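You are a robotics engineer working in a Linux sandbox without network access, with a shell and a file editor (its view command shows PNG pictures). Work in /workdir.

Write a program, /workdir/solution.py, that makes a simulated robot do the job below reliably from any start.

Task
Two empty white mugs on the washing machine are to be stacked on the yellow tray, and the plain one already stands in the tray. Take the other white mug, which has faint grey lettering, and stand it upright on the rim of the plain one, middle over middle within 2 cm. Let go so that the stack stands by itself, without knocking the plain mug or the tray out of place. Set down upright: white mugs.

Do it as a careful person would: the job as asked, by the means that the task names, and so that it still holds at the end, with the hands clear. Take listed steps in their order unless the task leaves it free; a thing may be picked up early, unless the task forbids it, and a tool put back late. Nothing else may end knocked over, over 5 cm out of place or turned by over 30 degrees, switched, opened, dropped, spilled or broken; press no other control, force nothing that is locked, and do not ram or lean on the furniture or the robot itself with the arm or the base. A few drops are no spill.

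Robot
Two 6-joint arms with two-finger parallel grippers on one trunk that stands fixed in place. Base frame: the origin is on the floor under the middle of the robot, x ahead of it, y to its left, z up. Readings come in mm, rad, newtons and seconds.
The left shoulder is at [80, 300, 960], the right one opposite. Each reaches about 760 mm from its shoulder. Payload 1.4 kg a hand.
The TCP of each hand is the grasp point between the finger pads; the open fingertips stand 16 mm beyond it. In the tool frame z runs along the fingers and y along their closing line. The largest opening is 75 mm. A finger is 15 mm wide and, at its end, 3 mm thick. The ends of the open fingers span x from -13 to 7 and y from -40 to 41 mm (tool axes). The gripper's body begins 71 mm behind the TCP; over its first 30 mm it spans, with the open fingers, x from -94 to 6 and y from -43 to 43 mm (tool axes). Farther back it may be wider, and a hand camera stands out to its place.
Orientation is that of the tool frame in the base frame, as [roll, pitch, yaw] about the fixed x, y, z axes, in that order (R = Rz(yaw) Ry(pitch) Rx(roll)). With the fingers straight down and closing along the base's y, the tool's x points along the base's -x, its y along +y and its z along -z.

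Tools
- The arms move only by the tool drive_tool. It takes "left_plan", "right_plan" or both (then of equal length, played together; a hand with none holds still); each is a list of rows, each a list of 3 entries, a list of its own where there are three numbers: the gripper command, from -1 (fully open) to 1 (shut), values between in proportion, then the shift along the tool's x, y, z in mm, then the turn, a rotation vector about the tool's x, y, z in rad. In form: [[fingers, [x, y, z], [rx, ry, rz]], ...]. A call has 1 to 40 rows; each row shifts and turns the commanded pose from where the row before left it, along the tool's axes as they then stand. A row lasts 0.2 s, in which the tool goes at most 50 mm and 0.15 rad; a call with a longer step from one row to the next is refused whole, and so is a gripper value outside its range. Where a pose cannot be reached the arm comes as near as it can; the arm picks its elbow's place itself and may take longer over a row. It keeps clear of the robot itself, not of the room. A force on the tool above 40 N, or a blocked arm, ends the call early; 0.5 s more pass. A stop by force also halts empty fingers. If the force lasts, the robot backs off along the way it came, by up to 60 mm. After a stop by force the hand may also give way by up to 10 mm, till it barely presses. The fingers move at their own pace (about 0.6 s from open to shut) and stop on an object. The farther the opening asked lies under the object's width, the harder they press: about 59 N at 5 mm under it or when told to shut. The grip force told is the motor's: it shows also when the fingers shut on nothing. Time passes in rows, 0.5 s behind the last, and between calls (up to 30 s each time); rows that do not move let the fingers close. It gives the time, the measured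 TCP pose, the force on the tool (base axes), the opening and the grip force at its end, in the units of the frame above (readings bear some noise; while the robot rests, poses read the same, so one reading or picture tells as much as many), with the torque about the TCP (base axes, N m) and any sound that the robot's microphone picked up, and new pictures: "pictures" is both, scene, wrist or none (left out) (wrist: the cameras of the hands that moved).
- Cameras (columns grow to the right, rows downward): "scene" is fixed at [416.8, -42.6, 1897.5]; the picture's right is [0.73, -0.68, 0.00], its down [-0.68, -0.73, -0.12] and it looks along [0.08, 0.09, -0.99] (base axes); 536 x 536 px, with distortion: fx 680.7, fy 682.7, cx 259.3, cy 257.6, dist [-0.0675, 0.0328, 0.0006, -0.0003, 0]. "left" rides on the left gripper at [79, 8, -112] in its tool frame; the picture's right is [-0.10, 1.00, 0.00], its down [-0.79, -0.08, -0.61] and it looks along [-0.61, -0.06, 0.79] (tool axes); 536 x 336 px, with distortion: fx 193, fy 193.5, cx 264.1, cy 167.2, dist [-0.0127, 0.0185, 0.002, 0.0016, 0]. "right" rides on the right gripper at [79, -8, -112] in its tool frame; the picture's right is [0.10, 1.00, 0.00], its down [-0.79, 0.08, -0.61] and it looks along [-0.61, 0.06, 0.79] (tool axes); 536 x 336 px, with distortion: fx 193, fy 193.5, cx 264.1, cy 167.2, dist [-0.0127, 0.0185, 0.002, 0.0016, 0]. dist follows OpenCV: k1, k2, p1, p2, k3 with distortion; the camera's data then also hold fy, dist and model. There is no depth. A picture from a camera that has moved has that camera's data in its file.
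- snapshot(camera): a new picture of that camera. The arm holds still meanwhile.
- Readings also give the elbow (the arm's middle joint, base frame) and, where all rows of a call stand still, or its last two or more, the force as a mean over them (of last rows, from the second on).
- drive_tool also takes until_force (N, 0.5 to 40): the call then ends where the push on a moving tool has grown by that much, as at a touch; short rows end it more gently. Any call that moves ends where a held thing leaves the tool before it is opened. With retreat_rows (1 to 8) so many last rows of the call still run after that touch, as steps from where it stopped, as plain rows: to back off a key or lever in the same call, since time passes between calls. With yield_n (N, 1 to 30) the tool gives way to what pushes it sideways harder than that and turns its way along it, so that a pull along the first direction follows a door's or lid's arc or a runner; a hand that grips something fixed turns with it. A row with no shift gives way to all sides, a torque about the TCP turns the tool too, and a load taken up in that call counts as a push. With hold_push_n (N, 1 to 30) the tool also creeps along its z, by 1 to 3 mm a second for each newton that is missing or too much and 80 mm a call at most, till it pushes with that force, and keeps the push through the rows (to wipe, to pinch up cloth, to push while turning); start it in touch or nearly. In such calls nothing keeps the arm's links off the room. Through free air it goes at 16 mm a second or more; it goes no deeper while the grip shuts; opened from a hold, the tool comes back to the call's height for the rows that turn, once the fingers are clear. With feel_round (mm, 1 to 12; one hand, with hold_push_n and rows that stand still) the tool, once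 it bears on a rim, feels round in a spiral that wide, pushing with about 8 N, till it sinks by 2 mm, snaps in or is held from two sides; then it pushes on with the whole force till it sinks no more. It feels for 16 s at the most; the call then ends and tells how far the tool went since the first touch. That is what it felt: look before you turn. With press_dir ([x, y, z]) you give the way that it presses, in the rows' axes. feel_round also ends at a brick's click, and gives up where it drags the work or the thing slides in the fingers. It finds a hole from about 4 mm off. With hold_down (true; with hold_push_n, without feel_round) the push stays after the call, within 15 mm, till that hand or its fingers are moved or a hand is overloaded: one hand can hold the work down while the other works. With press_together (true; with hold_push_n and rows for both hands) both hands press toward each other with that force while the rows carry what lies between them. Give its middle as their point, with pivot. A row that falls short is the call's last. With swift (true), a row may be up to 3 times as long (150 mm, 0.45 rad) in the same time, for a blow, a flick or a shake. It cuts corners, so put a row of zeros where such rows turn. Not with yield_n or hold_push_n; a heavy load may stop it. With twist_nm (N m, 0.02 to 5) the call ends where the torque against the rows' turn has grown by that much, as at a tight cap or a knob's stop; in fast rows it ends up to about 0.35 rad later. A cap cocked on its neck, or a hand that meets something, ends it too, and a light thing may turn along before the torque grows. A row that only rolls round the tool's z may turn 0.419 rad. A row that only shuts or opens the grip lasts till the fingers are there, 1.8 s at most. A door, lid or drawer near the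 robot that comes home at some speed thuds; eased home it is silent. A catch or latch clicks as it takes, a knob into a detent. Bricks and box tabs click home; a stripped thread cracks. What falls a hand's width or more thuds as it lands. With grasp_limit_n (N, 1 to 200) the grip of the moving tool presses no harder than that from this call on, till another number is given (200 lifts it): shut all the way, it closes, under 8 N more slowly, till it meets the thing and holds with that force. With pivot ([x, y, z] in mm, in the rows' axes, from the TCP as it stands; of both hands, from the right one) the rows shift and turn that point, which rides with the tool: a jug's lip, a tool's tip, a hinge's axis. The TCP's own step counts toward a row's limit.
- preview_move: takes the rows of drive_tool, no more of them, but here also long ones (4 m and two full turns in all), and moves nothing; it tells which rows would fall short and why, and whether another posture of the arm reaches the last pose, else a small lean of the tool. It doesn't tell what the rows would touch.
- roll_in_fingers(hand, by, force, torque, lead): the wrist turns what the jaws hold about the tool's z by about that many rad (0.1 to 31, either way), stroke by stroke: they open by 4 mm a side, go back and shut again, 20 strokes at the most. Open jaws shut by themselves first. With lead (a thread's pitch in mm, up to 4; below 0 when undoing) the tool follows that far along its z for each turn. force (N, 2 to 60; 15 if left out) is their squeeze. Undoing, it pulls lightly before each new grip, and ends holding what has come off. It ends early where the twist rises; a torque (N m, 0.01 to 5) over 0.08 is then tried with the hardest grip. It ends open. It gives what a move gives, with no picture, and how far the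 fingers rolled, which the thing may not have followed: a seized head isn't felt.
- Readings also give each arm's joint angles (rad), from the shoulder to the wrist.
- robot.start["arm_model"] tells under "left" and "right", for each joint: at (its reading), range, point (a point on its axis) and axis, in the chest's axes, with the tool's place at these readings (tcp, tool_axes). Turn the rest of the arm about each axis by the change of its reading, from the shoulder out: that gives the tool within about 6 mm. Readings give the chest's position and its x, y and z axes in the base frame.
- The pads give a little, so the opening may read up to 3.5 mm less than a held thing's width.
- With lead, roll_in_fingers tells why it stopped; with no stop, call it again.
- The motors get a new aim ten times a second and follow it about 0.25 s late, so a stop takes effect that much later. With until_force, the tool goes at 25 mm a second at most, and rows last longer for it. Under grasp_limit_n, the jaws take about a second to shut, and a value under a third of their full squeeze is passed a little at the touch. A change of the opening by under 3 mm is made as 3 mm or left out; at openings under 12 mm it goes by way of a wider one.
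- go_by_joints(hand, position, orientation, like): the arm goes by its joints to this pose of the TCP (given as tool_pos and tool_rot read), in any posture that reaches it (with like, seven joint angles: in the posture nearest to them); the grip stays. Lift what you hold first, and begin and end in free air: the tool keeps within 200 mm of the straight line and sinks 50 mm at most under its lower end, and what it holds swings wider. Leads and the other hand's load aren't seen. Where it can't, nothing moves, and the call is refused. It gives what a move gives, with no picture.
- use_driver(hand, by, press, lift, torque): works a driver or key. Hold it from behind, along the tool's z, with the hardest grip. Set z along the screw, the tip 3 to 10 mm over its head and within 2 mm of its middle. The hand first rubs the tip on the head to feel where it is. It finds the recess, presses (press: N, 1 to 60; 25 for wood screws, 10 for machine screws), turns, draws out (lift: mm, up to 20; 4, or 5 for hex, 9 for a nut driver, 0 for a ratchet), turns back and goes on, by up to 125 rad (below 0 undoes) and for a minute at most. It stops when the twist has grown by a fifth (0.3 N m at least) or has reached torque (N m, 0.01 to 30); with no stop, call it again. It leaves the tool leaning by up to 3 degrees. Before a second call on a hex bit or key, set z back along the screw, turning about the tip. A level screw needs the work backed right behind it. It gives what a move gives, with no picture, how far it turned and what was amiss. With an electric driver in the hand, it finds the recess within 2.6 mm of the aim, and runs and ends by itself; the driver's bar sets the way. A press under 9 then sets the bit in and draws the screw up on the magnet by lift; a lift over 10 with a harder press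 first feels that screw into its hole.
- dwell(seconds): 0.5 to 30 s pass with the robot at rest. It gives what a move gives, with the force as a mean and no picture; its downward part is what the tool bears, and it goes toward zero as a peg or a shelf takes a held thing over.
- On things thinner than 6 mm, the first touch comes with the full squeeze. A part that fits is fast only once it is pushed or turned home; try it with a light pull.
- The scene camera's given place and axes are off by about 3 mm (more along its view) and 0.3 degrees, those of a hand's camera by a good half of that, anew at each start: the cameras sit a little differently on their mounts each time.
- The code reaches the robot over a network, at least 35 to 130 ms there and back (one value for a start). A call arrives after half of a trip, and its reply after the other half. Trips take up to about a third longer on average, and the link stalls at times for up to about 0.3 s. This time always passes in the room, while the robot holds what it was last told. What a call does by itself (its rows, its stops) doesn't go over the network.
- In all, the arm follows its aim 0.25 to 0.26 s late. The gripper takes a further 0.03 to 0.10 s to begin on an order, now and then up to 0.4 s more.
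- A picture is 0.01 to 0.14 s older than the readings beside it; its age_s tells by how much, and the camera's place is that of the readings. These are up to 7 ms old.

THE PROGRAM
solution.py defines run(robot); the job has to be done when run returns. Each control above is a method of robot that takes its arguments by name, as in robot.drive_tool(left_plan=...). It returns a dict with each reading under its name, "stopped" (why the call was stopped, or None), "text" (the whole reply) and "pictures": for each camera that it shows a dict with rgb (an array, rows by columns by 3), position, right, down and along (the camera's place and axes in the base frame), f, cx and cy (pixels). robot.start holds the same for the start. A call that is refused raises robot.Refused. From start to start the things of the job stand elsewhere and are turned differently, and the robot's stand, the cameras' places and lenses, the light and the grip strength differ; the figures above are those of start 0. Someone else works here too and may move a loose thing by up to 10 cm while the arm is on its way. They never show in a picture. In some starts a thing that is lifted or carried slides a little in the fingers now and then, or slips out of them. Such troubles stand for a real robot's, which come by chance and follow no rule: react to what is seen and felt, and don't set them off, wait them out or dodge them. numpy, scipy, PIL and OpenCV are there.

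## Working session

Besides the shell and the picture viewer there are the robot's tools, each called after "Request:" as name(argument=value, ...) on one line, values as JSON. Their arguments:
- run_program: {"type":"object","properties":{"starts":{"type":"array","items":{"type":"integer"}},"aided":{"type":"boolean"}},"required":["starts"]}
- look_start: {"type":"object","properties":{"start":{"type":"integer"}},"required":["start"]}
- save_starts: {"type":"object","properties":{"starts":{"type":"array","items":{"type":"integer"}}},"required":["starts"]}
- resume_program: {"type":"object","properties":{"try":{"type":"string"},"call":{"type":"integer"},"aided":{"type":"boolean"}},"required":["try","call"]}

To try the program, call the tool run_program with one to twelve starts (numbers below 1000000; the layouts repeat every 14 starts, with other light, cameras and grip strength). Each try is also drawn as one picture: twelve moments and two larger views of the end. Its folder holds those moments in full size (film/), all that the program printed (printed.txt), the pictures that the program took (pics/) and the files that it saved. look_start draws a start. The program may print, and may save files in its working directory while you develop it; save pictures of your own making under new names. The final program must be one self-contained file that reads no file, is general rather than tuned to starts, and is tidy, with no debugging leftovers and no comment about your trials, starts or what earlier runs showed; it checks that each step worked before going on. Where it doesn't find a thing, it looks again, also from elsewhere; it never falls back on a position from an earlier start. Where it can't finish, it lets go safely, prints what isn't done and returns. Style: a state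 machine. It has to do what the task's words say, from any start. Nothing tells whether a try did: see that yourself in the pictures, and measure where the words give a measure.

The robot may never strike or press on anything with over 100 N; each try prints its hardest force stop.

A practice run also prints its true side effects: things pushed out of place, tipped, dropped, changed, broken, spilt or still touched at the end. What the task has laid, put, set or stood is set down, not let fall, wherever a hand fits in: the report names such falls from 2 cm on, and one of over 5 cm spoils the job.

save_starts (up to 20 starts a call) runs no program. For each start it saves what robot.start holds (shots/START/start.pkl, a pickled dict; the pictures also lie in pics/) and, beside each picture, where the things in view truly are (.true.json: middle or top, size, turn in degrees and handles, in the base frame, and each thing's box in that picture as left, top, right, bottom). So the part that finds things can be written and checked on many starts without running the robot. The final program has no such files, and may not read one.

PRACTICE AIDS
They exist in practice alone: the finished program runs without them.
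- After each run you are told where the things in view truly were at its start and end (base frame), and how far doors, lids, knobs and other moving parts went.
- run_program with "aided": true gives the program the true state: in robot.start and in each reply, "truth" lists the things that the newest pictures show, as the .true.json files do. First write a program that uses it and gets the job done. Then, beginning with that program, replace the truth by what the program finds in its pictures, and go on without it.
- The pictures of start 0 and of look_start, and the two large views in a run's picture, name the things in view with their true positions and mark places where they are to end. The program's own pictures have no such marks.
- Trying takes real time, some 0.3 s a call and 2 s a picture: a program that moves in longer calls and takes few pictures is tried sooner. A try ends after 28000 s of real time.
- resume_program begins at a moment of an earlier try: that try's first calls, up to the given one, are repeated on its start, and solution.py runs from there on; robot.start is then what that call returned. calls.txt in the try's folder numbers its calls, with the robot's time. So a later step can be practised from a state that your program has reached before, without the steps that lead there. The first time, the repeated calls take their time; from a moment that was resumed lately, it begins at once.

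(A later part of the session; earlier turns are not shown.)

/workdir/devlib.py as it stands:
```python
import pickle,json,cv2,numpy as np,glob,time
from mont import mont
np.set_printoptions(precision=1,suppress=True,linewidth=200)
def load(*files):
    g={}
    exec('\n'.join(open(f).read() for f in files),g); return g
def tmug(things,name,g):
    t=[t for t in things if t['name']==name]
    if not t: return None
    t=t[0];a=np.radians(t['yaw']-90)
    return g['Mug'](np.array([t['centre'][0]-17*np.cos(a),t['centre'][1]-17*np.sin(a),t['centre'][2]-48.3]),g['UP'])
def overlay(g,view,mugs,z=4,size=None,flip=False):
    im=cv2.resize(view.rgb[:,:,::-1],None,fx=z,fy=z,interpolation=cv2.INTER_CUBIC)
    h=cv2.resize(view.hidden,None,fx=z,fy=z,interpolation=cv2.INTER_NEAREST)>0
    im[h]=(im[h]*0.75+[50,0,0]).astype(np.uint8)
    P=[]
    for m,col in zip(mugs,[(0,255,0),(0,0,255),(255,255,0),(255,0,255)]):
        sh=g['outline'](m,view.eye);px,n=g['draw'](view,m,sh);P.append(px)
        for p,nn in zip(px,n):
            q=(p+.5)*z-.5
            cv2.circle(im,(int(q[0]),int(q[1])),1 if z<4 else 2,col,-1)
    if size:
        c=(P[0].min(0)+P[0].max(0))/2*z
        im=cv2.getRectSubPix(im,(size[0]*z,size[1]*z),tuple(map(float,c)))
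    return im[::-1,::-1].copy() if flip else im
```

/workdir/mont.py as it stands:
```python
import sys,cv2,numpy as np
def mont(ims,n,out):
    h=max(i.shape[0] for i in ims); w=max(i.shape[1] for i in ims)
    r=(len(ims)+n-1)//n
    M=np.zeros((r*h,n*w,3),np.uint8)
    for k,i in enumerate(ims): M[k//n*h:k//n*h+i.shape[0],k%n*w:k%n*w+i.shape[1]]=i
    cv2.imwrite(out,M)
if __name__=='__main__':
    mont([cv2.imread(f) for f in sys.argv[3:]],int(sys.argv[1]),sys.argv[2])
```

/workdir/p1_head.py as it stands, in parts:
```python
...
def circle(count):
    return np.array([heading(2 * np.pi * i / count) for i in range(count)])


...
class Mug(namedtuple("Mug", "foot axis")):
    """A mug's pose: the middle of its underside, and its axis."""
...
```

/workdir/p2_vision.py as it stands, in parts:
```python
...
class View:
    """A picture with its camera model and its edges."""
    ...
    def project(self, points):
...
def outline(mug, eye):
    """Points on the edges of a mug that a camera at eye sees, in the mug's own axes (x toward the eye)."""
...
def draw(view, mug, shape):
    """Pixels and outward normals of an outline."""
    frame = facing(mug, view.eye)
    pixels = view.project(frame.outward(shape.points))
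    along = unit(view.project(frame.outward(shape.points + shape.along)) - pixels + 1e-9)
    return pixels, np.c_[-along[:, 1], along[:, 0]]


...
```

```bash
cd /workdir && cat p6_job.py
```

```text
# ----------------------------------------------------------------- the job

WORK_MIDDLE = np.array([520.0, 0.0, 0.0])
WELL_STACKED = 13.0  # the largest offset that is left as it is
MAX_SETBACKS = 8
SAG_OUT, SAG_DOWN, SAG_PITCH = 11.0, 21.0, 4 * DEG  # how the hand gives way under a mug


class Job:
    """The state machine: each state does one step, checks it and returns the next state.

    Mugs and goals are kept as the scene camera places them. The arm's readings differ from
    that by `bias` and `lean_fix`, which are measured anew wherever both are at hand.
    """

    def __init__(self, robot):
        self.robot = robot
        self.arms = [Arm(robot, "left"), Arm(robot, "right")]
        self.scene = None          # the view of the last survey
        self.plain = None          # the mug in the tray
        self.lettered = None       # the mug to be moved, where it was last seen
        self.home = None           # where it last stood on the worktop
        self.handle = None
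        self.first_handle = None
        self.goal = None
        self.grip = None
        self.held = None           # the lettered mug in the tool's frame, while it is pinched
        self.bias = np.zeros(3)
        self.lean_fix = np.eye(3)
        self.plain_hidden = False  # the plain mug is in place but can't be seen under the held one
        self.reseats = 0
        self.moves = 0
        self.setbacks = []

    def run(self):
        state = self.clear_view
        while state is not None:
            dbg("STATE", state.__name__)
            try:
                state = state()
            except Halted as reason:
                state = self.setback(f"the arm halted ({reason})")

    @property
    def arm(self):
        return self.grip.arm

    @property
    def stacking(self):
        return self.goal.foot[2] == STACK_Z

    @property
    def holding(self):
        return self.held is not None and self.arm.opening == 0 and self.arm.width > 1

    def setback(self, trouble):
        """Note what went wrong and choose the state that makes a fresh try possible."""
        print("Setback:", trouble)
        dbg("SETBACK", trouble)
        self.setbacks.append(trouble)
        if len(self.setbacks) > MAX_SETBACKS + 2:
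            return self.give_up
        if self.holding:
            return self.put_back
        return self.withdraw if self.grip else self.clear_view

    # Seeing.

    def look(self, camera):
        reply = self.robot.snapshot(camera=camera)
        dbg_pic(self, camera, reply)
        return View(reply["pictures"][camera])

    def look_from_above(self):
        solids = [solid + self.bias for arm in self.arms for solid in arm.solids(arm.pose, arm.width)]
        return self.look("scene").without(solids)

    def identify(self, view, mugs):
        """Tell the mug in the tray from the other one; either may be missing."""
        in_tray = [mug for mug in mugs if tray_round(view, mug) > 0.3]
        if self.plain is None:
            plain = max(in_tray, key=lambda mug: tray_round(view, mug), default=None)
        else:
            plain = min(in_tray, key=lambda mug: apart(mug.foot, self.plain.foot), default=None)
        return plain, next((mug for mug in mugs if mug is not plain), None)

    def see_by_hand(self, expected, reach, lean=0.07, depth=16.0):
        """The mug near its expected pose, as the working hand's camera and the arm's readings place it."""
        view = self.look(self.arm.side)
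        for wider in (1, 3):
            leans = lean * np.arange(-wider, wider + 1)
            depths = depth * np.linspace(-1, 1, 5) * (wider + 1) / 2
            fit = track(view, expected, min(reach * wider, View.BORDER), 3 * [20 * wider], 0.12 * wider, leans, depths)
            dbg_fit("hand", fit, expected)
            if fit.match > GOOD_MATCH:
                return fit.mug
        return None

    def held_well(self):
        """Measure anew how the mug lies in the fingers, and whether it is still deep enough in them."""
        mug = self.see_by_hand(self.held.carried(self.arm.pose), 20)
        if mug is None:
            return False
        self.held = mug.carried(self.arm.pose.inverse())
        self.lettered = self.held_in_scene()
        dbg("   held", slanted(0, self.grip.pitch) @ self.held.rim, np.degrees(slanted(0, self.grip.pitch) @ self.held.axis)[:2], "depth %.1f" % (self.held.rim @ self.held.axis))
        return self.held.rim @ self.held.axis > 0 and self.arm.width > 2

    def held_in_scene(self):
        mug = self.held.carried(self.arm.pose)
        return Mug(mug.foot + self.bias, self.lean_fix @ mug.axis)

    def see_held_from_above(self, scene, reach, lean):
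        """Correct the arm's readings by where the scene camera sees the held mug."""
        expected = self.held_in_scene()
        fit = track(scene, expected, reach, (15, 15, 1), lean, (-lean, 0, lean))
        dbg_fit("above", fit, expected)
        if fit.match < GOOD_MATCH:
            return False
        self.lettered = fit.mug
        self.bias[:2] += (fit.mug.foot - expected.foot)[:2]
        self.lean_fix = turn_between(expected.axis, fit.mug.axis) @ self.lean_fix
        dbg("   off goal", fit.mug.foot - self.goal.foot, "bias", self.bias)
        return True

    def see_plain_below(self, scene):
        """Fit the plain mug by what shows of it under the lettered one."""
        fit = track(scene.without([mug_solid(self.lettered, 3)]), self.plain, 6, (10, 10, 0.3), 0.002)
        dbg_fit("below", fit, self.plain)
        if fit.match < 0.38:
            return False
        self.plain = fit.mug
        self.goal = upright(self.plain.foot, STACK_Z)
        return True

    # Moving with the mug.

    def pose_for(self, foot, azimuth):
        """The tool's pose that holds the mug with its foot at foot, as upright as reach allows."""
        axes = slanted(azimuth, self.grip.pitch)
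        axes = turn_between(self.lean_fix @ axes @ self.held.axis, UP) @ axes
        for _ in range(10):
            pose = Pose(foot - self.bias - axes @ self.held.foot, axes)
            if self.arm.slack(pose) >= 6:
                break
            axes = turn(-DEG * heading(azimuth + np.pi / 2)) @ axes
        return self.arm.within_reach(pose, 6)

    def touch_down(self, seat):
        """Sink in small steps toward the pose seat till the mug bears on something; False if it doesn't.

        The mug bears when the tool no longer follows its aim and the hand droops less than while it sank.
        """
        arm = self.arm
        step, friction = 3.0, 13.0
        lost, hanging = -friction, arm.droop - DEG
        for _ in range(int((arm.pose.place[2] - seat.place[2] + 70) / step)):
            height = arm.pose.place[2]
            arm.drive(arm.aim_for(Pose(np.r_[seat.place[:2], height], seat.axes)).shifted(-step * UP), pace=6)
            sunk = height - arm.pose.place[2]
            lost += step - sunk
            if sunk > 0.7 * step:
                lost, hanging = 0.0, arm.droop
            dbg("   lost %.1f gap %.1f" % (lost, arm.pose.place[2] - seat.place[2]))
            if lost > 19 or (lost > 9 and arm.droop < hanging - 1.2 * DEG):
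                return True
            if arm.pose.place[2] < seat.place[2] - 30:
                break
        return False

    def back_off(self):
        """Open the fingers if they pinch anything, and draw them up and back from the mug."""
        arm = self.arm
        self.held = None
        if 1 < arm.width < PINCH_OPENING - 4:
            arm.set_opening(PINCH_OPENING)
        rise = min(self.lettered.rim[2] - self.bias[2] + 62 - arm.pose.place[2], 85)
        if rise > 0 and apart(arm.pose.place, arm.rest.place) > 50:
            back = -heading(azimuth_of(arm.pose.axes[:, 2]))
            arm.move(arm.within_reach(arm.pose.shifted(0.65 * rise * UP + 10 * back)),
                     arm.within_reach(arm.pose.shifted(rise * UP + 50 * back)), pace=15)

    # States.

    def clear_view(self):
        for arm in self.arms:
            arm.move(arm.pose.shifted(max(arm.rest.place[2] - 50 - arm.pose.place[2], 0) * UP), arm.rest, pace=40)
        return self.survey

    def survey(self):
        """Find the mugs from above: side by side, or stacked."""
        self.bias, self.lean_fix = np.zeros(3), np.eye(3)
        scene = self.scene = self.look_from_above()
        plain, lettered = self.identify(scene, find_standing(scene, WORKTOP_Z, WORK_MIDDLE, 420))
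        dbg("   survey", plain and plain.foot, lettered and lettered.foot)
        if self.moves and (plain is None or lettered is None):
            on_top = find_standing(scene, STACK_Z, self.plain.foot, 130)
            if on_top:
                self.lettered = on_top[0]
                return self.inspect
        if plain is None or lettered is None:
            return self.look_around
        guess = upright(plain.foot, TRAY_FLOOR_Z)
        self.plain = refine(scene, guess, guess, (20, 20, 0.3), 0.002).mug
        self.lettered = lettered
        self.handle = handle_direction(scene, lettered)
        return self.plan

    def look_around(self):
        """Look for both mugs with the hands' cameras."""
        for arm in self.arms:
            toward = azimuth_of(WORK_MIDDLE - arm.rest.place)
            arm.move(Pose(arm.rest.place + 70 * UP + 50 * heading(toward), slanted(toward, 45 * DEG)))
            view = self.look(arm.side).without(arm.solids(arm.pose, arm.width)[:1])
            arm.move(arm.rest)
            plain, lettered = self.identify(view, find_standing(view, WORKTOP_Z, WORK_MIDDLE, 300, 20, 0.08))
            dbg("   around", plain and plain.foot, lettered and lettered.foot)
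            if plain is not None and lettered is not None:
                self.plain = upright(plain.foot, TRAY_FLOOR_Z)
                self.lettered = upright(lettered.foot, WORKTOP_Z)
                self.handle = handle_direction(view, lettered)
                return self.plan
        return self.setback("the two mugs were not both found standing")

    def inspect(self):
        """Measure the stack."""
        top = refine(self.scene, self.lettered, self.lettered, (20, 20, 0.3), 0.05)
        under = self.scene.without([mug_solid(top.mug, 3)])
        below = track(under, upright(top.mug.foot, TRAY_FLOOR_Z), 28, (30, 30, 0.3), 0.002)
        dbg_fit("top", top, self.lettered)
        dbg_fit("below", below, self.plain)
        if below.match > GOOD_MATCH:
            self.plain = below.mug
        offset = apart(top.mug.foot, self.plain.foot)
        if offset <= WELL_STACKED and top.mug.tilt < 4 * DEG:
            print(f"Done: the mug stands on the plain one, {offset:.0f} mm from its middle.")
            dbg("DONE", offset)
            return None
        self.setbacks.append(f"the mug stands {offset:.0f} mm off the plain one's middle, "
                             f"tilted by {top.mug.tilt / DEG:.0f} degrees")
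        print("Setback:", self.setbacks[-1])
        self.lettered = top.mug
        self.handle = handle_direction(self.scene, top.mug)
        return self.plan

    def plan(self):
        if len(self.setbacks) > MAX_SETBACKS or self.moves > MAX_SETBACKS:
            return self.give_up
        if self.first_handle is None:
            self.first_handle = self.handle
        if self.home is None or (self.lettered.foot[2] < TRAY_EDGE_Z and tray_round(self.scene, self.lettered) < 0.3):
            self.home = self.lettered
        turned = wrap(self.handle - self.first_handle)
        self.goal, self.grip = plan_move(self.arms, self.scene, self.lettered, self.handle, self.plain, turned)
        if self.grip is None:
            return self.setback("no hand reaches both mugs")
        dbg("   plan", "handle %.0f" % np.degrees(self.handle), self.goal.foot, self.arm.side, self.grip.side, np.degrees(self.grip[2:5]))
        return self.approach

    def approach(self):
        """Bring the open hand to where its camera sees the mug from close by."""
        arm, grip = self.arm, self.grip
        pinch = pinch_pose(self.lettered, grip.pick, grip.side, grip.pitch)
        viewpoint = arm.within_reach(pinch.shifted(75 * UP - 45 * heading(grip.pick)))
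        arm.opening = PINCH_OPENING
        arm.move(arm.pose.shifted(25 * UP), arm.within_reach(viewpoint.shifted(35 * UP)), viewpoint, pace=40)
        mug = self.see_by_hand(self.lettered, 44)
        if mug is None or apart(mug.foot, self.lettered.foot) > 40:
            return self.setback("the mug is no longer where it was seen")
        self.relate(mug)
        return self.straddle

    def relate(self, mug):
        """Take the difference between the scene camera and the arm from the standing mug as the hand sees it."""
        self.bias = self.lettered.foot - mug.foot
        self.lean_fix = turn_between(mug.axis, self.lettered.axis)

    def straddle(self):
        """Lower one finger inside the mug's wall and one outside it, looking on the way."""
        arm, grip = self.arm, self.grip
        mug = Mug(self.lettered.foot - self.bias, self.lean_fix.T @ self.lettered.axis)
        for height, pace in ((48, 20), (12, 10), (0, 6)):
            pose = pinch_pose(mug, grip.pick, grip.side, grip.pitch)
            pose = pose.shifted(height * (mug.axis - 0.25 * heading(grip.pick)))
            arm.move(pose, pace=pace)
            arm.settle(pose, 1.5 if height == 0 else 6)
            before, mug = mug, self.see_by_hand(mug, 16)
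            if mug is None or apart(mug.foot, before.foot) > 15:
                return self.setback("the mug moved as the fingers came down")
        self.relate(mug)
        self.held = mug.carried(arm.pose.inverse())
        miss = arm.pose.place - pinch_pose(mug, grip.pick, grip.side, grip.pitch).place
        dbg("   straddle miss", miss, "bias", self.bias, np.degrees(mug.axis[:2]))
        if np.linalg.norm(miss) > 7:
            return self.setback("the fingers did not come to lie about the mug's wall")
        return self.pinch

    def pinch(self):
        self.arm.set_opening(0.0)
        if self.arm.width > 16 or not self.held_well():
            self.back_off()
            return self.setback("the fingers did not close well on the mug's wall")
        return self.lift

    def lift(self):
        """Take up the mug's weight, against the arm's sag, and raise it."""
        arm = self.arm
        self.moves += 1
        self.plain_hidden, self.reseats = False, 0
        outward = heading(azimuth_of(arm.aim.place - arm.base))
        loaded = Pose(arm.aim.place + SAG_OUT * outward + SAG_DOWN * UP,
                      turn(SAG_PITCH * np.cross(outward, UP)) @ arm.aim.axes)
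        arm.drive(arm.within_reach(loaded, 3), arm.within_reach(loaded.shifted(55 * UP - 8 * outward), 6), pace=12)
        if not self.held_well():
            return self.setback("the mug slid too far in the fingers as it was lifted")
        return self.carry

    def carry(self):
        """Rise to the height of travel and bring the mug over its goal."""
        arm, grip = self.arm, self.grip
        here = self.held_in_scene().foot
        height = max(here[2], self.goal.foot[2] + CLEARANCE + 4)
        if height > here[2] + 10:
            arm.move(self.pose_for(upright(here, height).foot, grip.pick), pace=20)
            if not self.held_well():
                return self.setback("the mug slid too far in the fingers as it was raised")
        arm.move(self.pose_for(upright(self.goal.foot, height).foot, grip.place), pace=25)
        return self.align

    def align(self):
        """Hold the mug upright just over its goal, as the scene camera sees both."""
        for attempt in range(6):
            held_well = self.held_well()
            scene = self.look_from_above()
            seen = held_well and self.see_held_from_above(scene, 12 if attempt else 32, 0.06)
            if self.stacking:
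                if not seen:
                    return self.setback("the mug was not seen to lie well in the fingers")
                if not self.see_plain_below(scene) and not self.plain_hidden:
                    return self.find_plain
            close = apart(self.lettered.foot, self.goal.foot) < 6 and self.lettered.tilt < (2 + attempt) * DEG
            if not seen or (attempt and close):
                return self.lower
            self.arm.move(self.pose_for(self.goal.foot + 22 * UP, self.grip.place), pace=12)
        return self.setback("the mug could not be held over the plain one") if self.stacking else self.lower

    def find_plain(self):
        """Take the mug aside and look for the plain one anew."""
        grip = self.grip
        aside = 95 * grip.side * heading(grip.place + np.pi / 2) - 55 * heading(grip.place)
        self.arm.move(self.pose_for(self.goal.foot + (CLEARANCE + 8) * UP, grip.place),
                      self.pose_for(self.goal.foot + (CLEARANCE + 8) * UP + aside, grip.place), pace=25)
        scene = self.look_from_above().without([mug_solid(self.held_in_scene(), 8)])
        plain = self.identify(scene, find_standing(scene, TRAY_FLOOR_Z, self.plain.foot, 180))[0]
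        if plain is None or not self.held_well():
            return self.setback("the plain mug is no longer where it was seen")
        self.plain, self.goal, self.plain_hidden = plain, upright(plain.foot, STACK_Z), True
        return self.carry

    def lower(self):
        """Set the mug down by touch; on the plain mug, see that it sits over the middle."""
        if not self.touch_down(self.pose_for(self.goal.foot, self.grip.place)):
            return self.setback("the mug met nothing where it was to be set down")
        if not self.stacking:
            return self.release
        held_well = self.held_well()
        gap = self.held_in_scene().foot[2] - STACK_Z
        dbg("   contact gap %.1f" % gap)
        if held_well and abs(gap) < 16:
            self.bias[2] -= gap
            scene = self.look_from_above()
            if self.see_held_from_above(scene, 12, 0.015):
                self.see_plain_below(scene)
                if apart(self.lettered.foot, self.goal.foot) < 9:
                    return self.release
        self.reseats += 1
        if self.reseats > 3:
            return self.setback("the mug could not be seated on the plain one's middle")
        self.arm.drive(self.arm.within_reach(self.arm.aim.shifted(55 * UP), 3), pace=8)
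        return self.align

    def release(self):
        self.arm.set_opening(PINCH_OPENING)
        if self.arm.width < PINCH_OPENING - 8:
            return self.setback("the fingers did not open")
        self.lettered = self.goal
        return self.withdraw

    def put_back(self):
        """Take the mug to where it last stood on the worktop, to be gripped anew."""
        arm = self.arm
        here = self.held_in_scene().foot
        if apart(here, self.home.foot) > MUG_RADIUS and apart(here, self.plain.foot) < 150:
            here = upright(here, max(here[2], STACK_Z + CLEARANCE + 15)).foot
            arm.move(self.pose_for(here, self.grip.place), pace=12)
        self.goal, self.grip = upright(self.home.foot, WORKTOP_Z), self.grip._replace(place=self.grip.pick)
        low = WORKTOP_Z + CLEARANCE + 10
        arm.move(self.pose_for(upright(self.goal.foot, max(here[2], low)).foot, self.grip.place),
                 self.pose_for(upright(self.goal.foot, low).foot, self.grip.place), pace=20)
        return self.align

    def withdraw(self):
        self.back_off()
        self.arm.opening = PINCH_OPENING
        self.arm.move(self.arm.rest, pace=35)
        return self.survey

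    def give_up(self):
        try:
            if self.holding:
                self.touch_down(self.arm.pose.shifted((WORKTOP_Z - self.held_in_scene().foot[2]) * UP))
                self.lettered = self.held_in_scene()
            if self.grip:
                self.back_off()
                self.arm.move(self.arm.rest, pace=35)
        except Halted as reason:
            print(f"The arm halted on its way clear ({reason}).")
        print("Not done: the lettered mug does not stand on the middle of the plain one.",
              f"Last setback: {self.setbacks[-1]}." if self.setbacks else "")
        return None


def run(robot):
    Job(robot).run()
```

```bash
cd /workdir && cat p2_vision.py p3_find.py; cat p0_dbg.py p9_dbg.py sh.py
```

```text
# ------------------------------------------------------------------ vision

ANY_EDGE, DARK_INSIDE, LIGHT_INSIDE = 0, 1, 2
GOOD_MATCH = 0.42
Outline = namedtuple("Outline", "points along kind weight")
Fit = namedtuple("Fit", "mug match seen")


class View:
    """A picture with its camera model and its edges."""

    DIRECTIONS = 24
    BORDER = 64

    def __init__(self, picture):
        self.rgb = np.asarray(picture["rgb"])
        self.height, self.width = self.rgb.shape[:2]
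        self.eye = np.array(picture["position"], float)
        self.axes = np.array([picture[k] for k in ("right", "down", "along")], float).T
        self.focal = np.array([picture["f"], picture.get("fy", picture["f"])], float)
        self.centre = np.array([picture["cx"], picture["cy"]], float)
        self.dist = np.array(picture.get("dist", np.zeros(5)), float)
        self.hidden = np.zeros((self.height, self.width), np.uint8)

        smooth = cv2.GaussianBlur(self.rgb.astype(np.float32), (0, 0), 0.8)
        light = smooth.mean(axis=2)
        self.white = np.percentile(light, 85)
        self.light = light / self.white
        self.smooth = smooth / self.white
        root = np.sqrt(self.smooth + 0.05)
        tones = np.dstack([root.mean(axis=2),
                           0.6 * (root[..., 0] - root[..., 1]),
                           0.6 * (root[..., :2].mean(axis=2) - root[..., 2])])
        self.gx = cv2.Sobel(tones, cv2.CV_32F, 1, 0, scale=0.125)
        self.gy = cv2.Sobel(tones, cv2.CV_32F, 0, 1, scale=0.125)
        self.energy = (self.gx ** 2 + self.gy ** 2).sum(axis=2)
        self.grain = max(2.5 * np.sqrt(np.percentile(self.energy, 30)), 0.004)
        self.maps = {}

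    def project(self, points):
        local = (points - self.eye) @ self.axes
        depth = np.maximum(local[..., 2], 1.0)
        x, y = np.clip(local[..., 0] / depth, -4, 4), np.clip(local[..., 1] / depth, -4, 4)
        k1, k2, p1, p2, k3 = self.dist
        r2 = x * x + y * y
        gain = 1 + r2 * (k1 + r2 * (k2 + r2 * k3))
        bent = np.stack([x * gain + 2 * p1 * x * y + p2 * (r2 + 2 * x * x),
                         y * gain + p1 * (r2 + 2 * y * y) + 2 * p2 * x * y], axis=-1)
        return bent * self.focal + self.centre

    def rays(self, pixels):
        matrix = np.diag([*self.focal, 1.0])
        matrix[:2, 2] = self.centre
        flat = cv2.undistortPoints(np.reshape(pixels, (-1, 1, 2)).astype(float), matrix, self.dist)[:, 0]
        return unit(np.c_[flat, np.ones(len(flat))] @ self.axes.T)

    def on_level(self, pixels, z):
        rays = self.rays(pixels)
        return self.eye + rays * ((z - self.eye[2]) / rays[:, 2:])

    def sample(self, image, pixels):
        spots = np.atleast_2d(pixels).astype(np.float32)
        grid = spots if spots.ndim == 3 else spots[None]
        values = cv2.remap(image, grid, None, cv2.INTER_LINEAR, borderMode=cv2.BORDER_REPLICATE)
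        return values if spots.ndim == 3 else values[0]

    def shows(self, pixels):
        inside = np.all((pixels > 2) & (pixels < [self.width - 3, self.height - 3]), axis=-1)
        return inside & (self.sample(self.hidden, pixels) == 0)

    def without(self, solids):
        """The same view with convex solids (each a set of points) marked as hiding what is behind."""
        other = object.__new__(View)
        other.__dict__.update(self.__dict__, hidden=self.hidden.copy())
        for solid in solids:
            hull = cv2.convexHull(np.round(self.project(solid)).astype(np.int32))
            cv2.fillConvexPoly(other.hidden, hull, 1)
        return other

    def response(self, kind, direction):
        """How much each pixel is like an edge of this kind and direction, 0 to 1, with a border."""
        if kind == LIGHT_INSIDE:
            kind, direction = DARK_INSIDE, (direction + self.DIRECTIONS // 2) % self.DIRECTIONS
        if kind == ANY_EDGE:
            direction %= self.DIRECTIONS // 2
        if (kind, direction) not in self.maps:
            cos, sin = heading(2 * np.pi * direction / self.DIRECTIONS)[:2].astype(np.float32)
            across = self.gx * cos + self.gy * sin
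            power = (across ** 2).sum(axis=2)
            likeness = power / (power + 4 * (self.energy - power) + 2 * self.grain ** 2)
            if kind == DARK_INSIDE:
                likeness *= across[..., 0] > 0
            self.maps[kind, direction] = np.pad(likeness.astype(np.float32), self.BORDER)
        return self.maps[kind, direction]


def outline(mug, eye):
    """Points on the edges of a mug that a camera at eye sees, in the mug's own axes (x toward the eye)."""
    sight = eye - mug.foot
    height = sight @ mug.axis
    away = max(np.linalg.norm(sight - height * mug.axis), MUG_RADIUS + 0.5)
    graze = np.arccos(MUG_RADIUS / away)
    parts = []

    def arc(radius, z, angles, kind, weight):
        cos, sin, zero = np.cos(angles), np.sin(angles), np.zeros(len(angles))
        parts.append((np.c_[radius * cos, radius * sin, zero + z], np.c_[-sin, cos, zero], zero + kind, zero + weight))

    ring = wrap(np.arange(40) * np.pi / 20)
    near = np.abs(ring) < graze
    look_down = (height - MUG_HEIGHT) / away
    if look_down > 0.05:
        arc(MUG_RADIUS, MUG_HEIGHT, ring[~near], ANY_EDGE, 1.0)
        arc(MUG_BORE, MUG_HEIGHT, ring[near], DARK_INSIDE, 1.0)
    else:
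        arc(MUG_RADIUS, MUG_HEIGHT, ring[near], ANY_EDGE, 1.0)
    if look_down > 0.25:
        arc(MUG_BORE, MUG_HEIGHT, ring[~near], DARK_INSIDE, 0.5)
        share = (MUG_HEIGHT - MUG_FLOOR) / (height - MUG_FLOOR)
        at_rim = np.hypot(MUG_BORE * np.cos(ring) * (1 - share) + away * share, MUG_BORE * np.sin(ring) * (1 - share))
        arc(MUG_BORE, MUG_FLOOR, ring[at_rim < MUG_BORE - 3], DARK_INSIDE, 1.0)
    if height > 0:
        arc(MUG_RADIUS, 0.0, ring[near], ANY_EDGE, 1.0)
    count = int(18 * away / np.linalg.norm(sight))
    for sign in (1, -1):
        z = np.linspace(6, MUG_HEIGHT - 6, count)
        edge = MUG_RADIUS * heading(sign * graze)
        parts.append((edge + np.outer(z, UP), np.tile(-sign * UP, (count, 1)), np.full(count, ANY_EDGE), np.ones(count)))
    points, along, kind, weight = (np.concatenate(column) for column in zip(*parts))
    return Outline(points, along, kind.astype(int), weight)


def facing(mug, eye):
    """The mug's frame with its x toward the eye."""
    side = unit(np.cross(mug.axis, eye - mug.foot) + 1e-9)
    return Pose(mug.foot, np.c_[np.cross(side, mug.axis), side, mug.axis])


def draw(view, mug, shape):
    """Pixels and outward normals of an outline."""
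    frame = facing(mug, view.eye)
    pixels = view.project(frame.outward(shape.points))
    along = unit(view.project(frame.outward(shape.points + shape.along)) - pixels + 1e-9)
    return pixels, np.c_[-along[:, 1], along[:, 0]]


def slide_outline(view, mug, reach):
    """Slide the mug's outline over the picture by up to reach pixels: the best score and its shift."""
    shape = outline(mug, view.eye)
    pixels, normals = draw(view, mug, shape)
    shown = view.shows(pixels)
    directions = np.round(np.arctan2(normals[:, 1], normals[:, 0]) * View.DIRECTIONS / (2 * np.pi)).astype(int)
    corners = np.round(pixels).astype(int) + View.BORDER - reach
    size = 2 * reach + 1
    total = np.zeros((size, size), np.float32)
    for i in np.flatnonzero(shown):
        x, y = corners[i]
        total += shape.weight[i] * view.response(shape.kind[i], directions[i] % View.DIRECTIONS)[y:y + size, x:x + size]
    y, x = np.unravel_index(np.argmax(total), total.shape)
    return total[y, x] / (shape.weight[shown].sum() + 10), np.array([x - reach, y - reach], float)


def nearest_edges(view, pixels, normals, kind, reach):
    """For each outline point the way along its normal to the likeliest edge, and how clear that edge is."""
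    steps = np.arange(-reach - 0.5, reach + 0.6, 0.5)
    spots = pixels[:, None] + steps[None, :, None] * normals[:, None]
    gx, gy = view.sample(view.gx, spots), view.sample(view.gy, spots)
    across = gx * normals[:, 0, None, None] + gy * normals[:, 1, None, None]
    power = (across ** 2).sum(axis=2)
    aslant = np.maximum((gx ** 2 + gy ** 2).sum(axis=2) - power, 0)
    clear = power / (power + 4 * aslant + view.grain ** 2)
    clear *= (kind[:, None] == ANY_EDGE) | (across[..., 0] > 0)
    size = np.sqrt(power)
    before, here, after = size[:, :-2], size[:, 1:-1], size[:, 2:]
    clear = clear[:, 1:-1] * ((here >= before) & (here > after))
    offsets = steps[1:-1] + 0.25 * (after - before) / np.maximum(2 * here - before - after, 1e-9) * (clear > 0)
    best = np.argmax(clear * np.exp(-(offsets / reach) ** 2), axis=1)
    rows = np.arange(len(pixels))
    return offsets[rows, best], clear[rows, best]


def refine(view, mug, expected, spread, lean):
    """Fit a mug's pose to the edges near its outline.

    It is drawn toward the expected pose, which is good to spread (mm along x, y, z) and lean (rad).
    """
    scale = np.array([*spread, lean, lean])
    for reach in (4, 3, 3, 2, 2, 2):
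        shape = outline(mug, view.eye)
        pixels, normals = draw(view, mug, shape)
        shown = view.shows(pixels)
        offsets, clear = nearest_edges(view, pixels, normals, shape.kind, reach)
        cross = mug.cross_axes()

        def moved(by):
            return mug.nudged(by[:3], by[3:] @ cross)

        probes = np.array([0.2, 0.2, 0.2, 0.002, 0.002])
        slopes = np.array([((draw(view, moved(probe), shape)[0] - pixels) * normals).sum(axis=1)
                           for probe in np.diag(probes)]).T / probes
        pull = np.r_[expected.foot - mug.foot, cross @ expected.axis]
        change = np.zeros(5)
        for _ in range(4):
            misses = (offsets - slopes @ change) / (0.35 * reach)
            weights = shown * shape.weight * clear / (1 + misses ** 2) ** 2
            change = np.linalg.solve(slopes.T @ (slopes * weights[:, None]) + np.diag(scale ** -2.0),
                                     slopes.T @ (weights * offsets) + pull / scale ** 2)
        mug = moved(change)
    agree = clear * np.exp(-((offsets - slopes @ change) / 1.2) ** 2)
    seen = (shape.weight * shown).sum()
    return Fit(mug, (agree * shape.weight * shown).sum() / (seen + 5), seen / shape.weight.sum())


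def find_standing(view, z, middle, radius, spread=0.3, lean=0.002):
    """Mugs that stand at height z (good to spread and lean) within about radius of middle, the clearest first."""
    cell = 60.0
    steps = np.arange(-(radius // cell), radius // cell + 1) * cell
    found = []
    for dx in steps:
        for dy in steps:
            guess = upright(middle + np.array([dx, dy, 0]), z)
            waist = guess.foot + 0.5 * MUG_HEIGHT * UP
            reach = int(0.75 * cell * view.focal[0] / np.linalg.norm(waist - view.eye))
            score, shift = slide_outline(view, guess, min(reach, View.BORDER))
            if score > 0.3:
                found.append((score, swung(view, guess, shift) if spread > 1 else
                              upright(view.on_level(view.project(waist) + shift, waist[2])[0], z)))
    fits = []
    for _, guess in sorted(found, key=lambda entry: -entry[0])[:14]:
        if all(apart(guess.foot, fit.mug.foot) > 4 for fit in fits):
            fits.append(refine(view, guess, guess, (20, 20, spread), lean))
    mugs = []
    for fit in sorted(fits, key=lambda fit: -fit.match):
        alone = all(apart(fit.mug.foot, other.foot) > 1.8 * MUG_RADIUS for other in mugs)
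        if fit.match > GOOD_MATCH and alone and looks_like_mug(view, fit.mug):
            mugs.append(fit.mug)
    return mugs


def swung(view, mug, shift):
    """The mug turned about the camera so that its image moves by shift."""
    waist = mug.foot + 0.5 * MUG_HEIGHT * mug.axis
    swing = turn_between(waist - view.eye, view.rays(view.project(waist) + shift)[0])
    return mug.carried(Pose(view.eye - swing @ view.eye, swing))


def track(view, expected, reach, spread, lean, leans=(0.0,), depths=(0.0,)):
    """Fit a mug that lies within reach pixels of where it is expected, trying several leans and distances."""
    waist = expected.foot + 0.5 * MUG_HEIGHT * expected.axis
    sight = unit(waist - view.eye)
    cross = expected.cross_axes()
    guesses = []
    for depth, lean_a, lean_b in product(depths, leans, leans):
        axis = unit(expected.axis + np.array([lean_a, lean_b]) @ cross)
        guess = Mug(waist + depth * sight - 0.5 * MUG_HEIGHT * axis, axis)
        score, shift = slide_outline(view, guess, reach)
        guesses.append((score, swung(view, guess, shift)))
    guesses.sort(key=lambda entry: -entry[0])
    fits = [refine(view, guess, expected, spread, lean) for _, guess in guesses[:5]]
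    return max(fits, key=lambda fit: fit.match)


def looks_like_mug(view, mug):
    """Whether the rim is pale and, where the camera looks in deep enough, the inside much darker."""
    frame = facing(mug, view.eye)
    rim = view.project(frame.outward(0.5 * (MUG_RADIUS + MUG_BORE) * circle(24) + MUG_HEIGHT * UP))
    bore = view.project(frame.outward(box((20, 26), (-10, 0, 10), (MUG_HEIGHT,))))
    rim = rim[view.shows(rim)]
    if len(rim) < 6:
        return False
    pale = np.median(view.sample(view.light, rim))
    shallow = unit(view.eye - mug.rim)[2] < 0.85
    return pale > 0.42 and (shallow or view.sample(view.light, bore).min() < 0.65 * pale)


def tray_round(view, mug):
    """The share of a ring about the mug's foot that has the tray's colour."""
    red, green, blue = view.sample(view.smooth, view.project(mug.foot + 62 * circle(36))).T
    return np.mean((blue < 0.5 * green) & (green > 0.62 * red) & (green < 1.1 * red) & (red > 0.2))


def tone_against(view, mug):
    """The picture's colours, with the white of the mug's rim as 1."""
    rim = mug.rim + 0.5 * (MUG_RADIUS + MUG_BORE) * circle(36)
    return view.smooth / np.median(view.sample(view.smooth, view.project(rim)), axis=0)


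def handle_direction(view, mug):
    """The azimuth of a standing mug's handle: a white thing beside it with two parallel edges that soon end."""
    outward = circle(120)
    clear = view.without([mug_solid(mug, 1.0)])

    def edge(out, radius, z, side):
        pixels = view.project(mug.foot + np.outer(radius, out) + np.outer(z, mug.axis) + side * np.cross(UP, out))
        along = np.gradient(pixels, axis=0)
        normals = unit(np.c_[-along[:, 1], along[:, 0]] + 1e-9)
        offsets, clarity = nearest_edges(view, pixels, normals, np.full(len(z), ANY_EDGE), 2)
        return clarity * np.exp(-(offsets / 1.5) ** 2) * clear.shows(pixels)

    bow = np.linspace(-0.6, 1.25, 12)
    edges = []
    for out in outward:
        left, right = (edge(out, MUG_RADIUS + 4 + 29 * np.cos(bow), 50 + 33 * np.sin(bow), side) for side in (-5, 5))
        beyond = [edge(out, HANDLE_REACH + np.linspace(10, 26, 5), np.full(5, 66.0), side) for side in (-5, 5)]
        edges.append(np.sqrt((left + 0.05) * (right + 0.05)).mean() * (1 - np.mean(beyond)))
    edges = 2 * np.array(edges) + np.roll(edges, 1) + np.roll(edges, -1)

    tone = tone_against(view, mug)
    white = (tone.min(axis=2) > 0.45) & (np.ptp(tone, axis=2) < 0.14 * tone.mean(axis=2))
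    usable = cv2.erode(white.astype(np.uint8), np.ones((3, 3))) * (view.without([mug_solid(mug, 3.0)]).hidden == 0)
    gain = usable / np.sqrt(view.energy + (2 * view.grain) ** 2)
    gx, gy = view.gx[..., 0] * gain, view.gy[..., 0] * gain
    xx, xy, yy = (cv2.GaussianBlur(part.astype(np.float32), (0, 0), 3.0) for part in (gx * gx, gx * gy, gy * gy))
    corners = (xx + yy) / 2 - np.hypot((xx - yy) / 2, xy)
    corners = view.sample(corners, view.project(mug.foot + 62 * outward + 68 * mug.axis))
    return azimuth_of(outward[np.argmax(edges ** 2 * (corners + 1e-4))])


def mug_solid(mug, margin):
    ring = circle(24)[:, :2] @ mug.cross_axes() * (MUG_RADIUS + margin)
    return np.concatenate([mug.foot - margin * mug.axis + ring, mug.rim + margin * mug.axis + ring])
import pickle as _pk, sys as _sys
np.set_printoptions(precision=1, suppress=True, linewidth=200)
_out = open('out.txt', 'w'); _LOG = []; _TR = [None]
def dbg(*a):
    print(*a, file=_out, flush=True)
def dbg_move(arm, r, aim):
    az = azimuth_of(arm.pose.place - arm.base); B = slanted(az, 0)[:, ::-1] * [1, 1, -1]
    dbg('   mv', arm.side[0], r['t'], arm.pose.place, 'lag', (aim.place - arm.pose.place) @ B, np.degrees(rotvec(aim.axes @ arm.pose.axes.T)) @ B,
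        'F', np.array(r[arm.side + '_force']) @ B, 'w', arm.width, 'slack %.0f' % arm.slack(aim), r['stopped'] or '',
        [l for l in r['text'].split('\n') if not l.startswith(('t:', 'left_', 'right_', 'chest', 'left joints', 'right joints')) and l != r['stopped']] or '')
def dbg_pic(job, cam, r):
    st = _sys._getframe(1)
    while st.f_back.f_code.co_name != 'run': st = st.f_back
    _LOG.append(dict(cam=cam, pic=r['pictures'][cam], truth=r.get('truth'), state=st.f_code.co_name, fits=[],
                     arms={a.side: (tuple(a.pose), a.width) for a in job.arms}, bias=job.bias.copy()))
    s = ''
    for t in r.get('truth') or []:
        if 'mug' in t['name']:
            a = np.radians(t['yaw'] - 90)
            s += ' %s [%.0f %.0f %.0f] yaw %.0f tilt %.0f' % (t['name'][:5], t['centre'][0] - 17 * np.cos(a), t['centre'][1] - 17 * np.sin(a), t['centre'][2] - 48.3, t['yaw'] - 90, t['tilt'])
    dbg('   pic', len(_LOG) - 1, cam, s)
def dbg_fit(tag, fit, exp):
    _LOG[-1]['fits'].append((tag, tuple(fit.mug), tuple(exp), fit.match, fit.seen))
    dbg('   fit', tag, fit.mug.foot, 'd', fit.mug.foot - exp.foot, 'lean', np.degrees(fit.mug.axis[:2]), 'match %.2f seen %.2f' % (fit.match, fit.seen))

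_run = run
def run(robot):
    try:
        _run(robot)
    finally:
        _pk.dump(_LOG, open('log.pkl', 'wb'))
# usage: sh.py rundir idx,idx,... [zoom]
import sys
from devlib import *
g=load('p1_head.py','p2_vision.py','p3_find.py');globals().update(g)
ims=[]
for a in sys.argv[1:]:
    d,ii=a.split(':');L=pickle.load(open(glob.glob('runs/'+d)[0]+'/log.pkl','rb'))
    for i in map(int,ii.split(',')):
        e=L[i];v=View(e['pic']);M=[Mug(*f[1]) for f in e['fits']]
        if e['cam']=='scene': im=overlay(g,v,M,3,(178,112)) if M else cv2.resize(overlay(g,v,M,1)[50:386],(536,336))
        else: im=overlay(g,v,M,1,None,True)
        cv2.putText(im,'%s %d %s %s'%(d,i,e['state'],' '.join('%.2f'%f[3] for f in e['fits'])),(5,20),0,.6,(0,255,0),2);ims.append(im)
mont(ims,3,'m1.png')
```

```bash
cd /workdir && python3 sh.py 010_start8:9,10,11,14,23,25
```

```text
(no output)
```

View /workdir/m1.png

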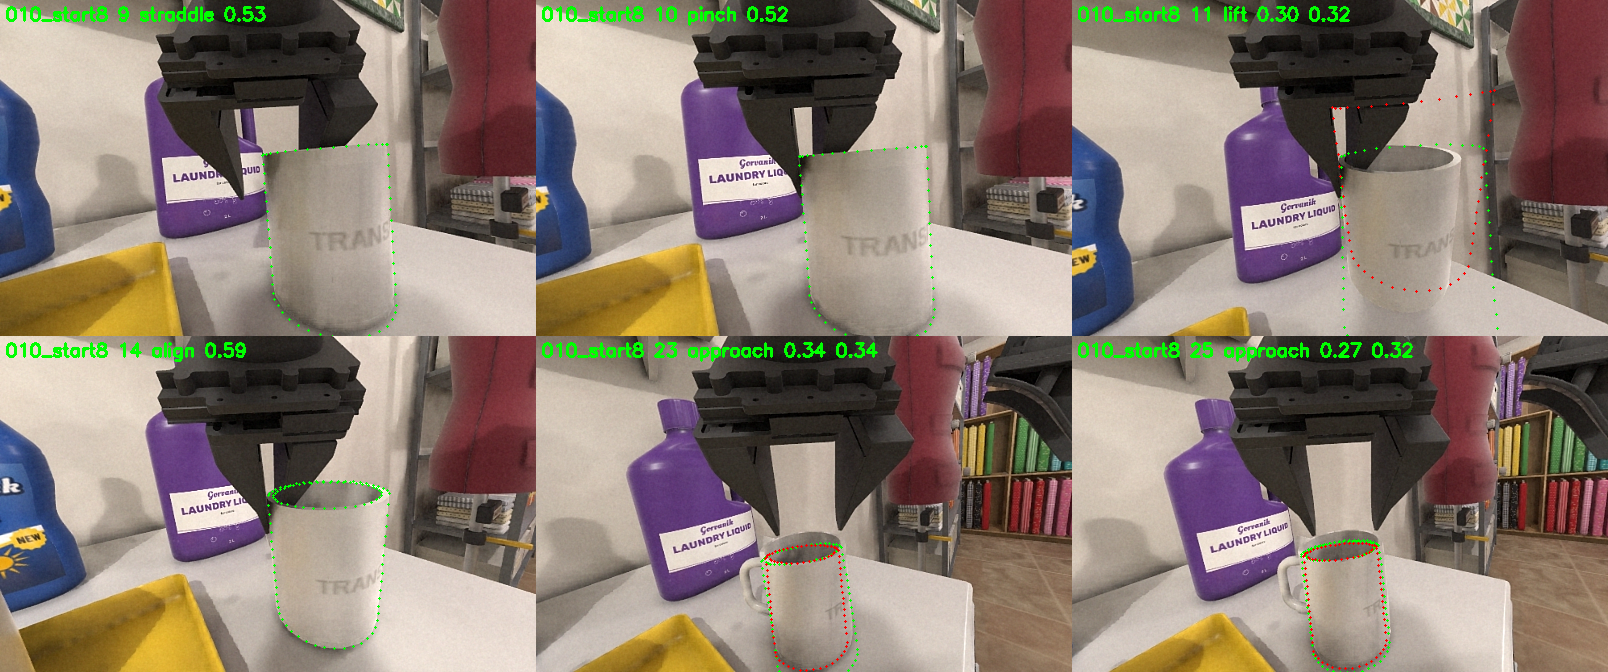

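```bash
cd /workdir && cat devlib.py && cat > z1.py <<'E'
import sys
from devlib import *
g=load('p1_head.py','p2_vision.py','p3_find.py');globals().update(g)
ims=[]
for a in sys.argv[1:]:
    d,ii=a.split(':');L=pickle.load(open(glob.glob('runs/'+d)[0]+'/log.pkl','rb'))
    for i in map(int,ii.split(',')):
        e=L[i];v=View(e['pic']);M=[Mug(*f[1]) for f in e['fits']][-1:]
        c=v.project(M[0].foot+48*M[0].axis)
        x0=int(np.clip(c[0]-110,0,536-220));y0=int(np.clip(c[1]-120,0,336-240))
        im=cv2.resize(v.rgb[y0:y0+240,x0:x0+220,::-1],None,fx=2.4,fy=2.4,interpolation=cv2.INTER_CUBIC).copy()
        for m in M:
            for p in draw(v,m,outline(m,v.eye))[0]:
                cv2.circle(im,(int((p[0]-x0+.5)*2.4),int((p[1]-y0+.5)*2.4)),1,(0,255,0),-1)
        cv2.putText(im,'%s %d %s %s'%(d,i,e['state'],' '.join('%.2f'%f[3] for f in e['fits'])),(5,20),0,.6,(0,255,0),2);ims.append(im)
rows=[np.hstack((ims+[ims[0]*0]*3)[k:k+3]) for k in range(0,len(ims),3)]
cv2.imwrite('m1.png',np.vstack(rows))
E
python3 z1.py 010_start8:6,8,10,20,21,23
```

```text
import pickle,json,cv2,numpy as np,glob,time
from mont import mont
np.set_printoptions(precision=1,suppress=True,linewidth=200)
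def load(*files):
    g={}
    exec('\n'.join(open(f).read() for f in files),g); return g
def tmug(things,name,g):
    t=[t for t in things if t['name']==name]
    if not t: return None
    t=t[0];a=np.radians(t['yaw']-90)
    return g['Mug'](np.array([t['centre'][0]-17*np.cos(a),t['centre'][1]-17*np.sin(a),t['centre'][2]-48.3]),g['UP'])
def overlay(g,view,mugs,z=4,size=None,flip=False):
    im=cv2.resize(view.rgb[:,:,::-1],None,fx=z,fy=z,interpolation=cv2.INTER_CUBIC)
    h=cv2.resize(view.hidden,None,fx=z,fy=z,interpolation=cv2.INTER_NEAREST)>0
    im[h]=(im[h]*0.75+[50,0,0]).astype(np.uint8)
    P=[]
    for m,col in zip(mugs,[(0,255,0),(0,0,255),(255,255,0),(255,0,255)]):
        sh=g['outline'](m,view.eye);px,n=g['draw'](view,m,sh);P.append(px)
        for p,nn in zip(px,n):
            q=(p+.5)*z-.5
            cv2.circle(im,(int(q[0]),int(q[1])),1 if z<4 else 2,col,-1)
    if size:
        c=(P[0].min(0)+P[0].max(0))/2*z
        im=cv2.getRectSubPix(im,(size[0]*z,size[1]*z),tuple(map(float,c)))
    return im[::-1,::-1].copy() if flip else im
```

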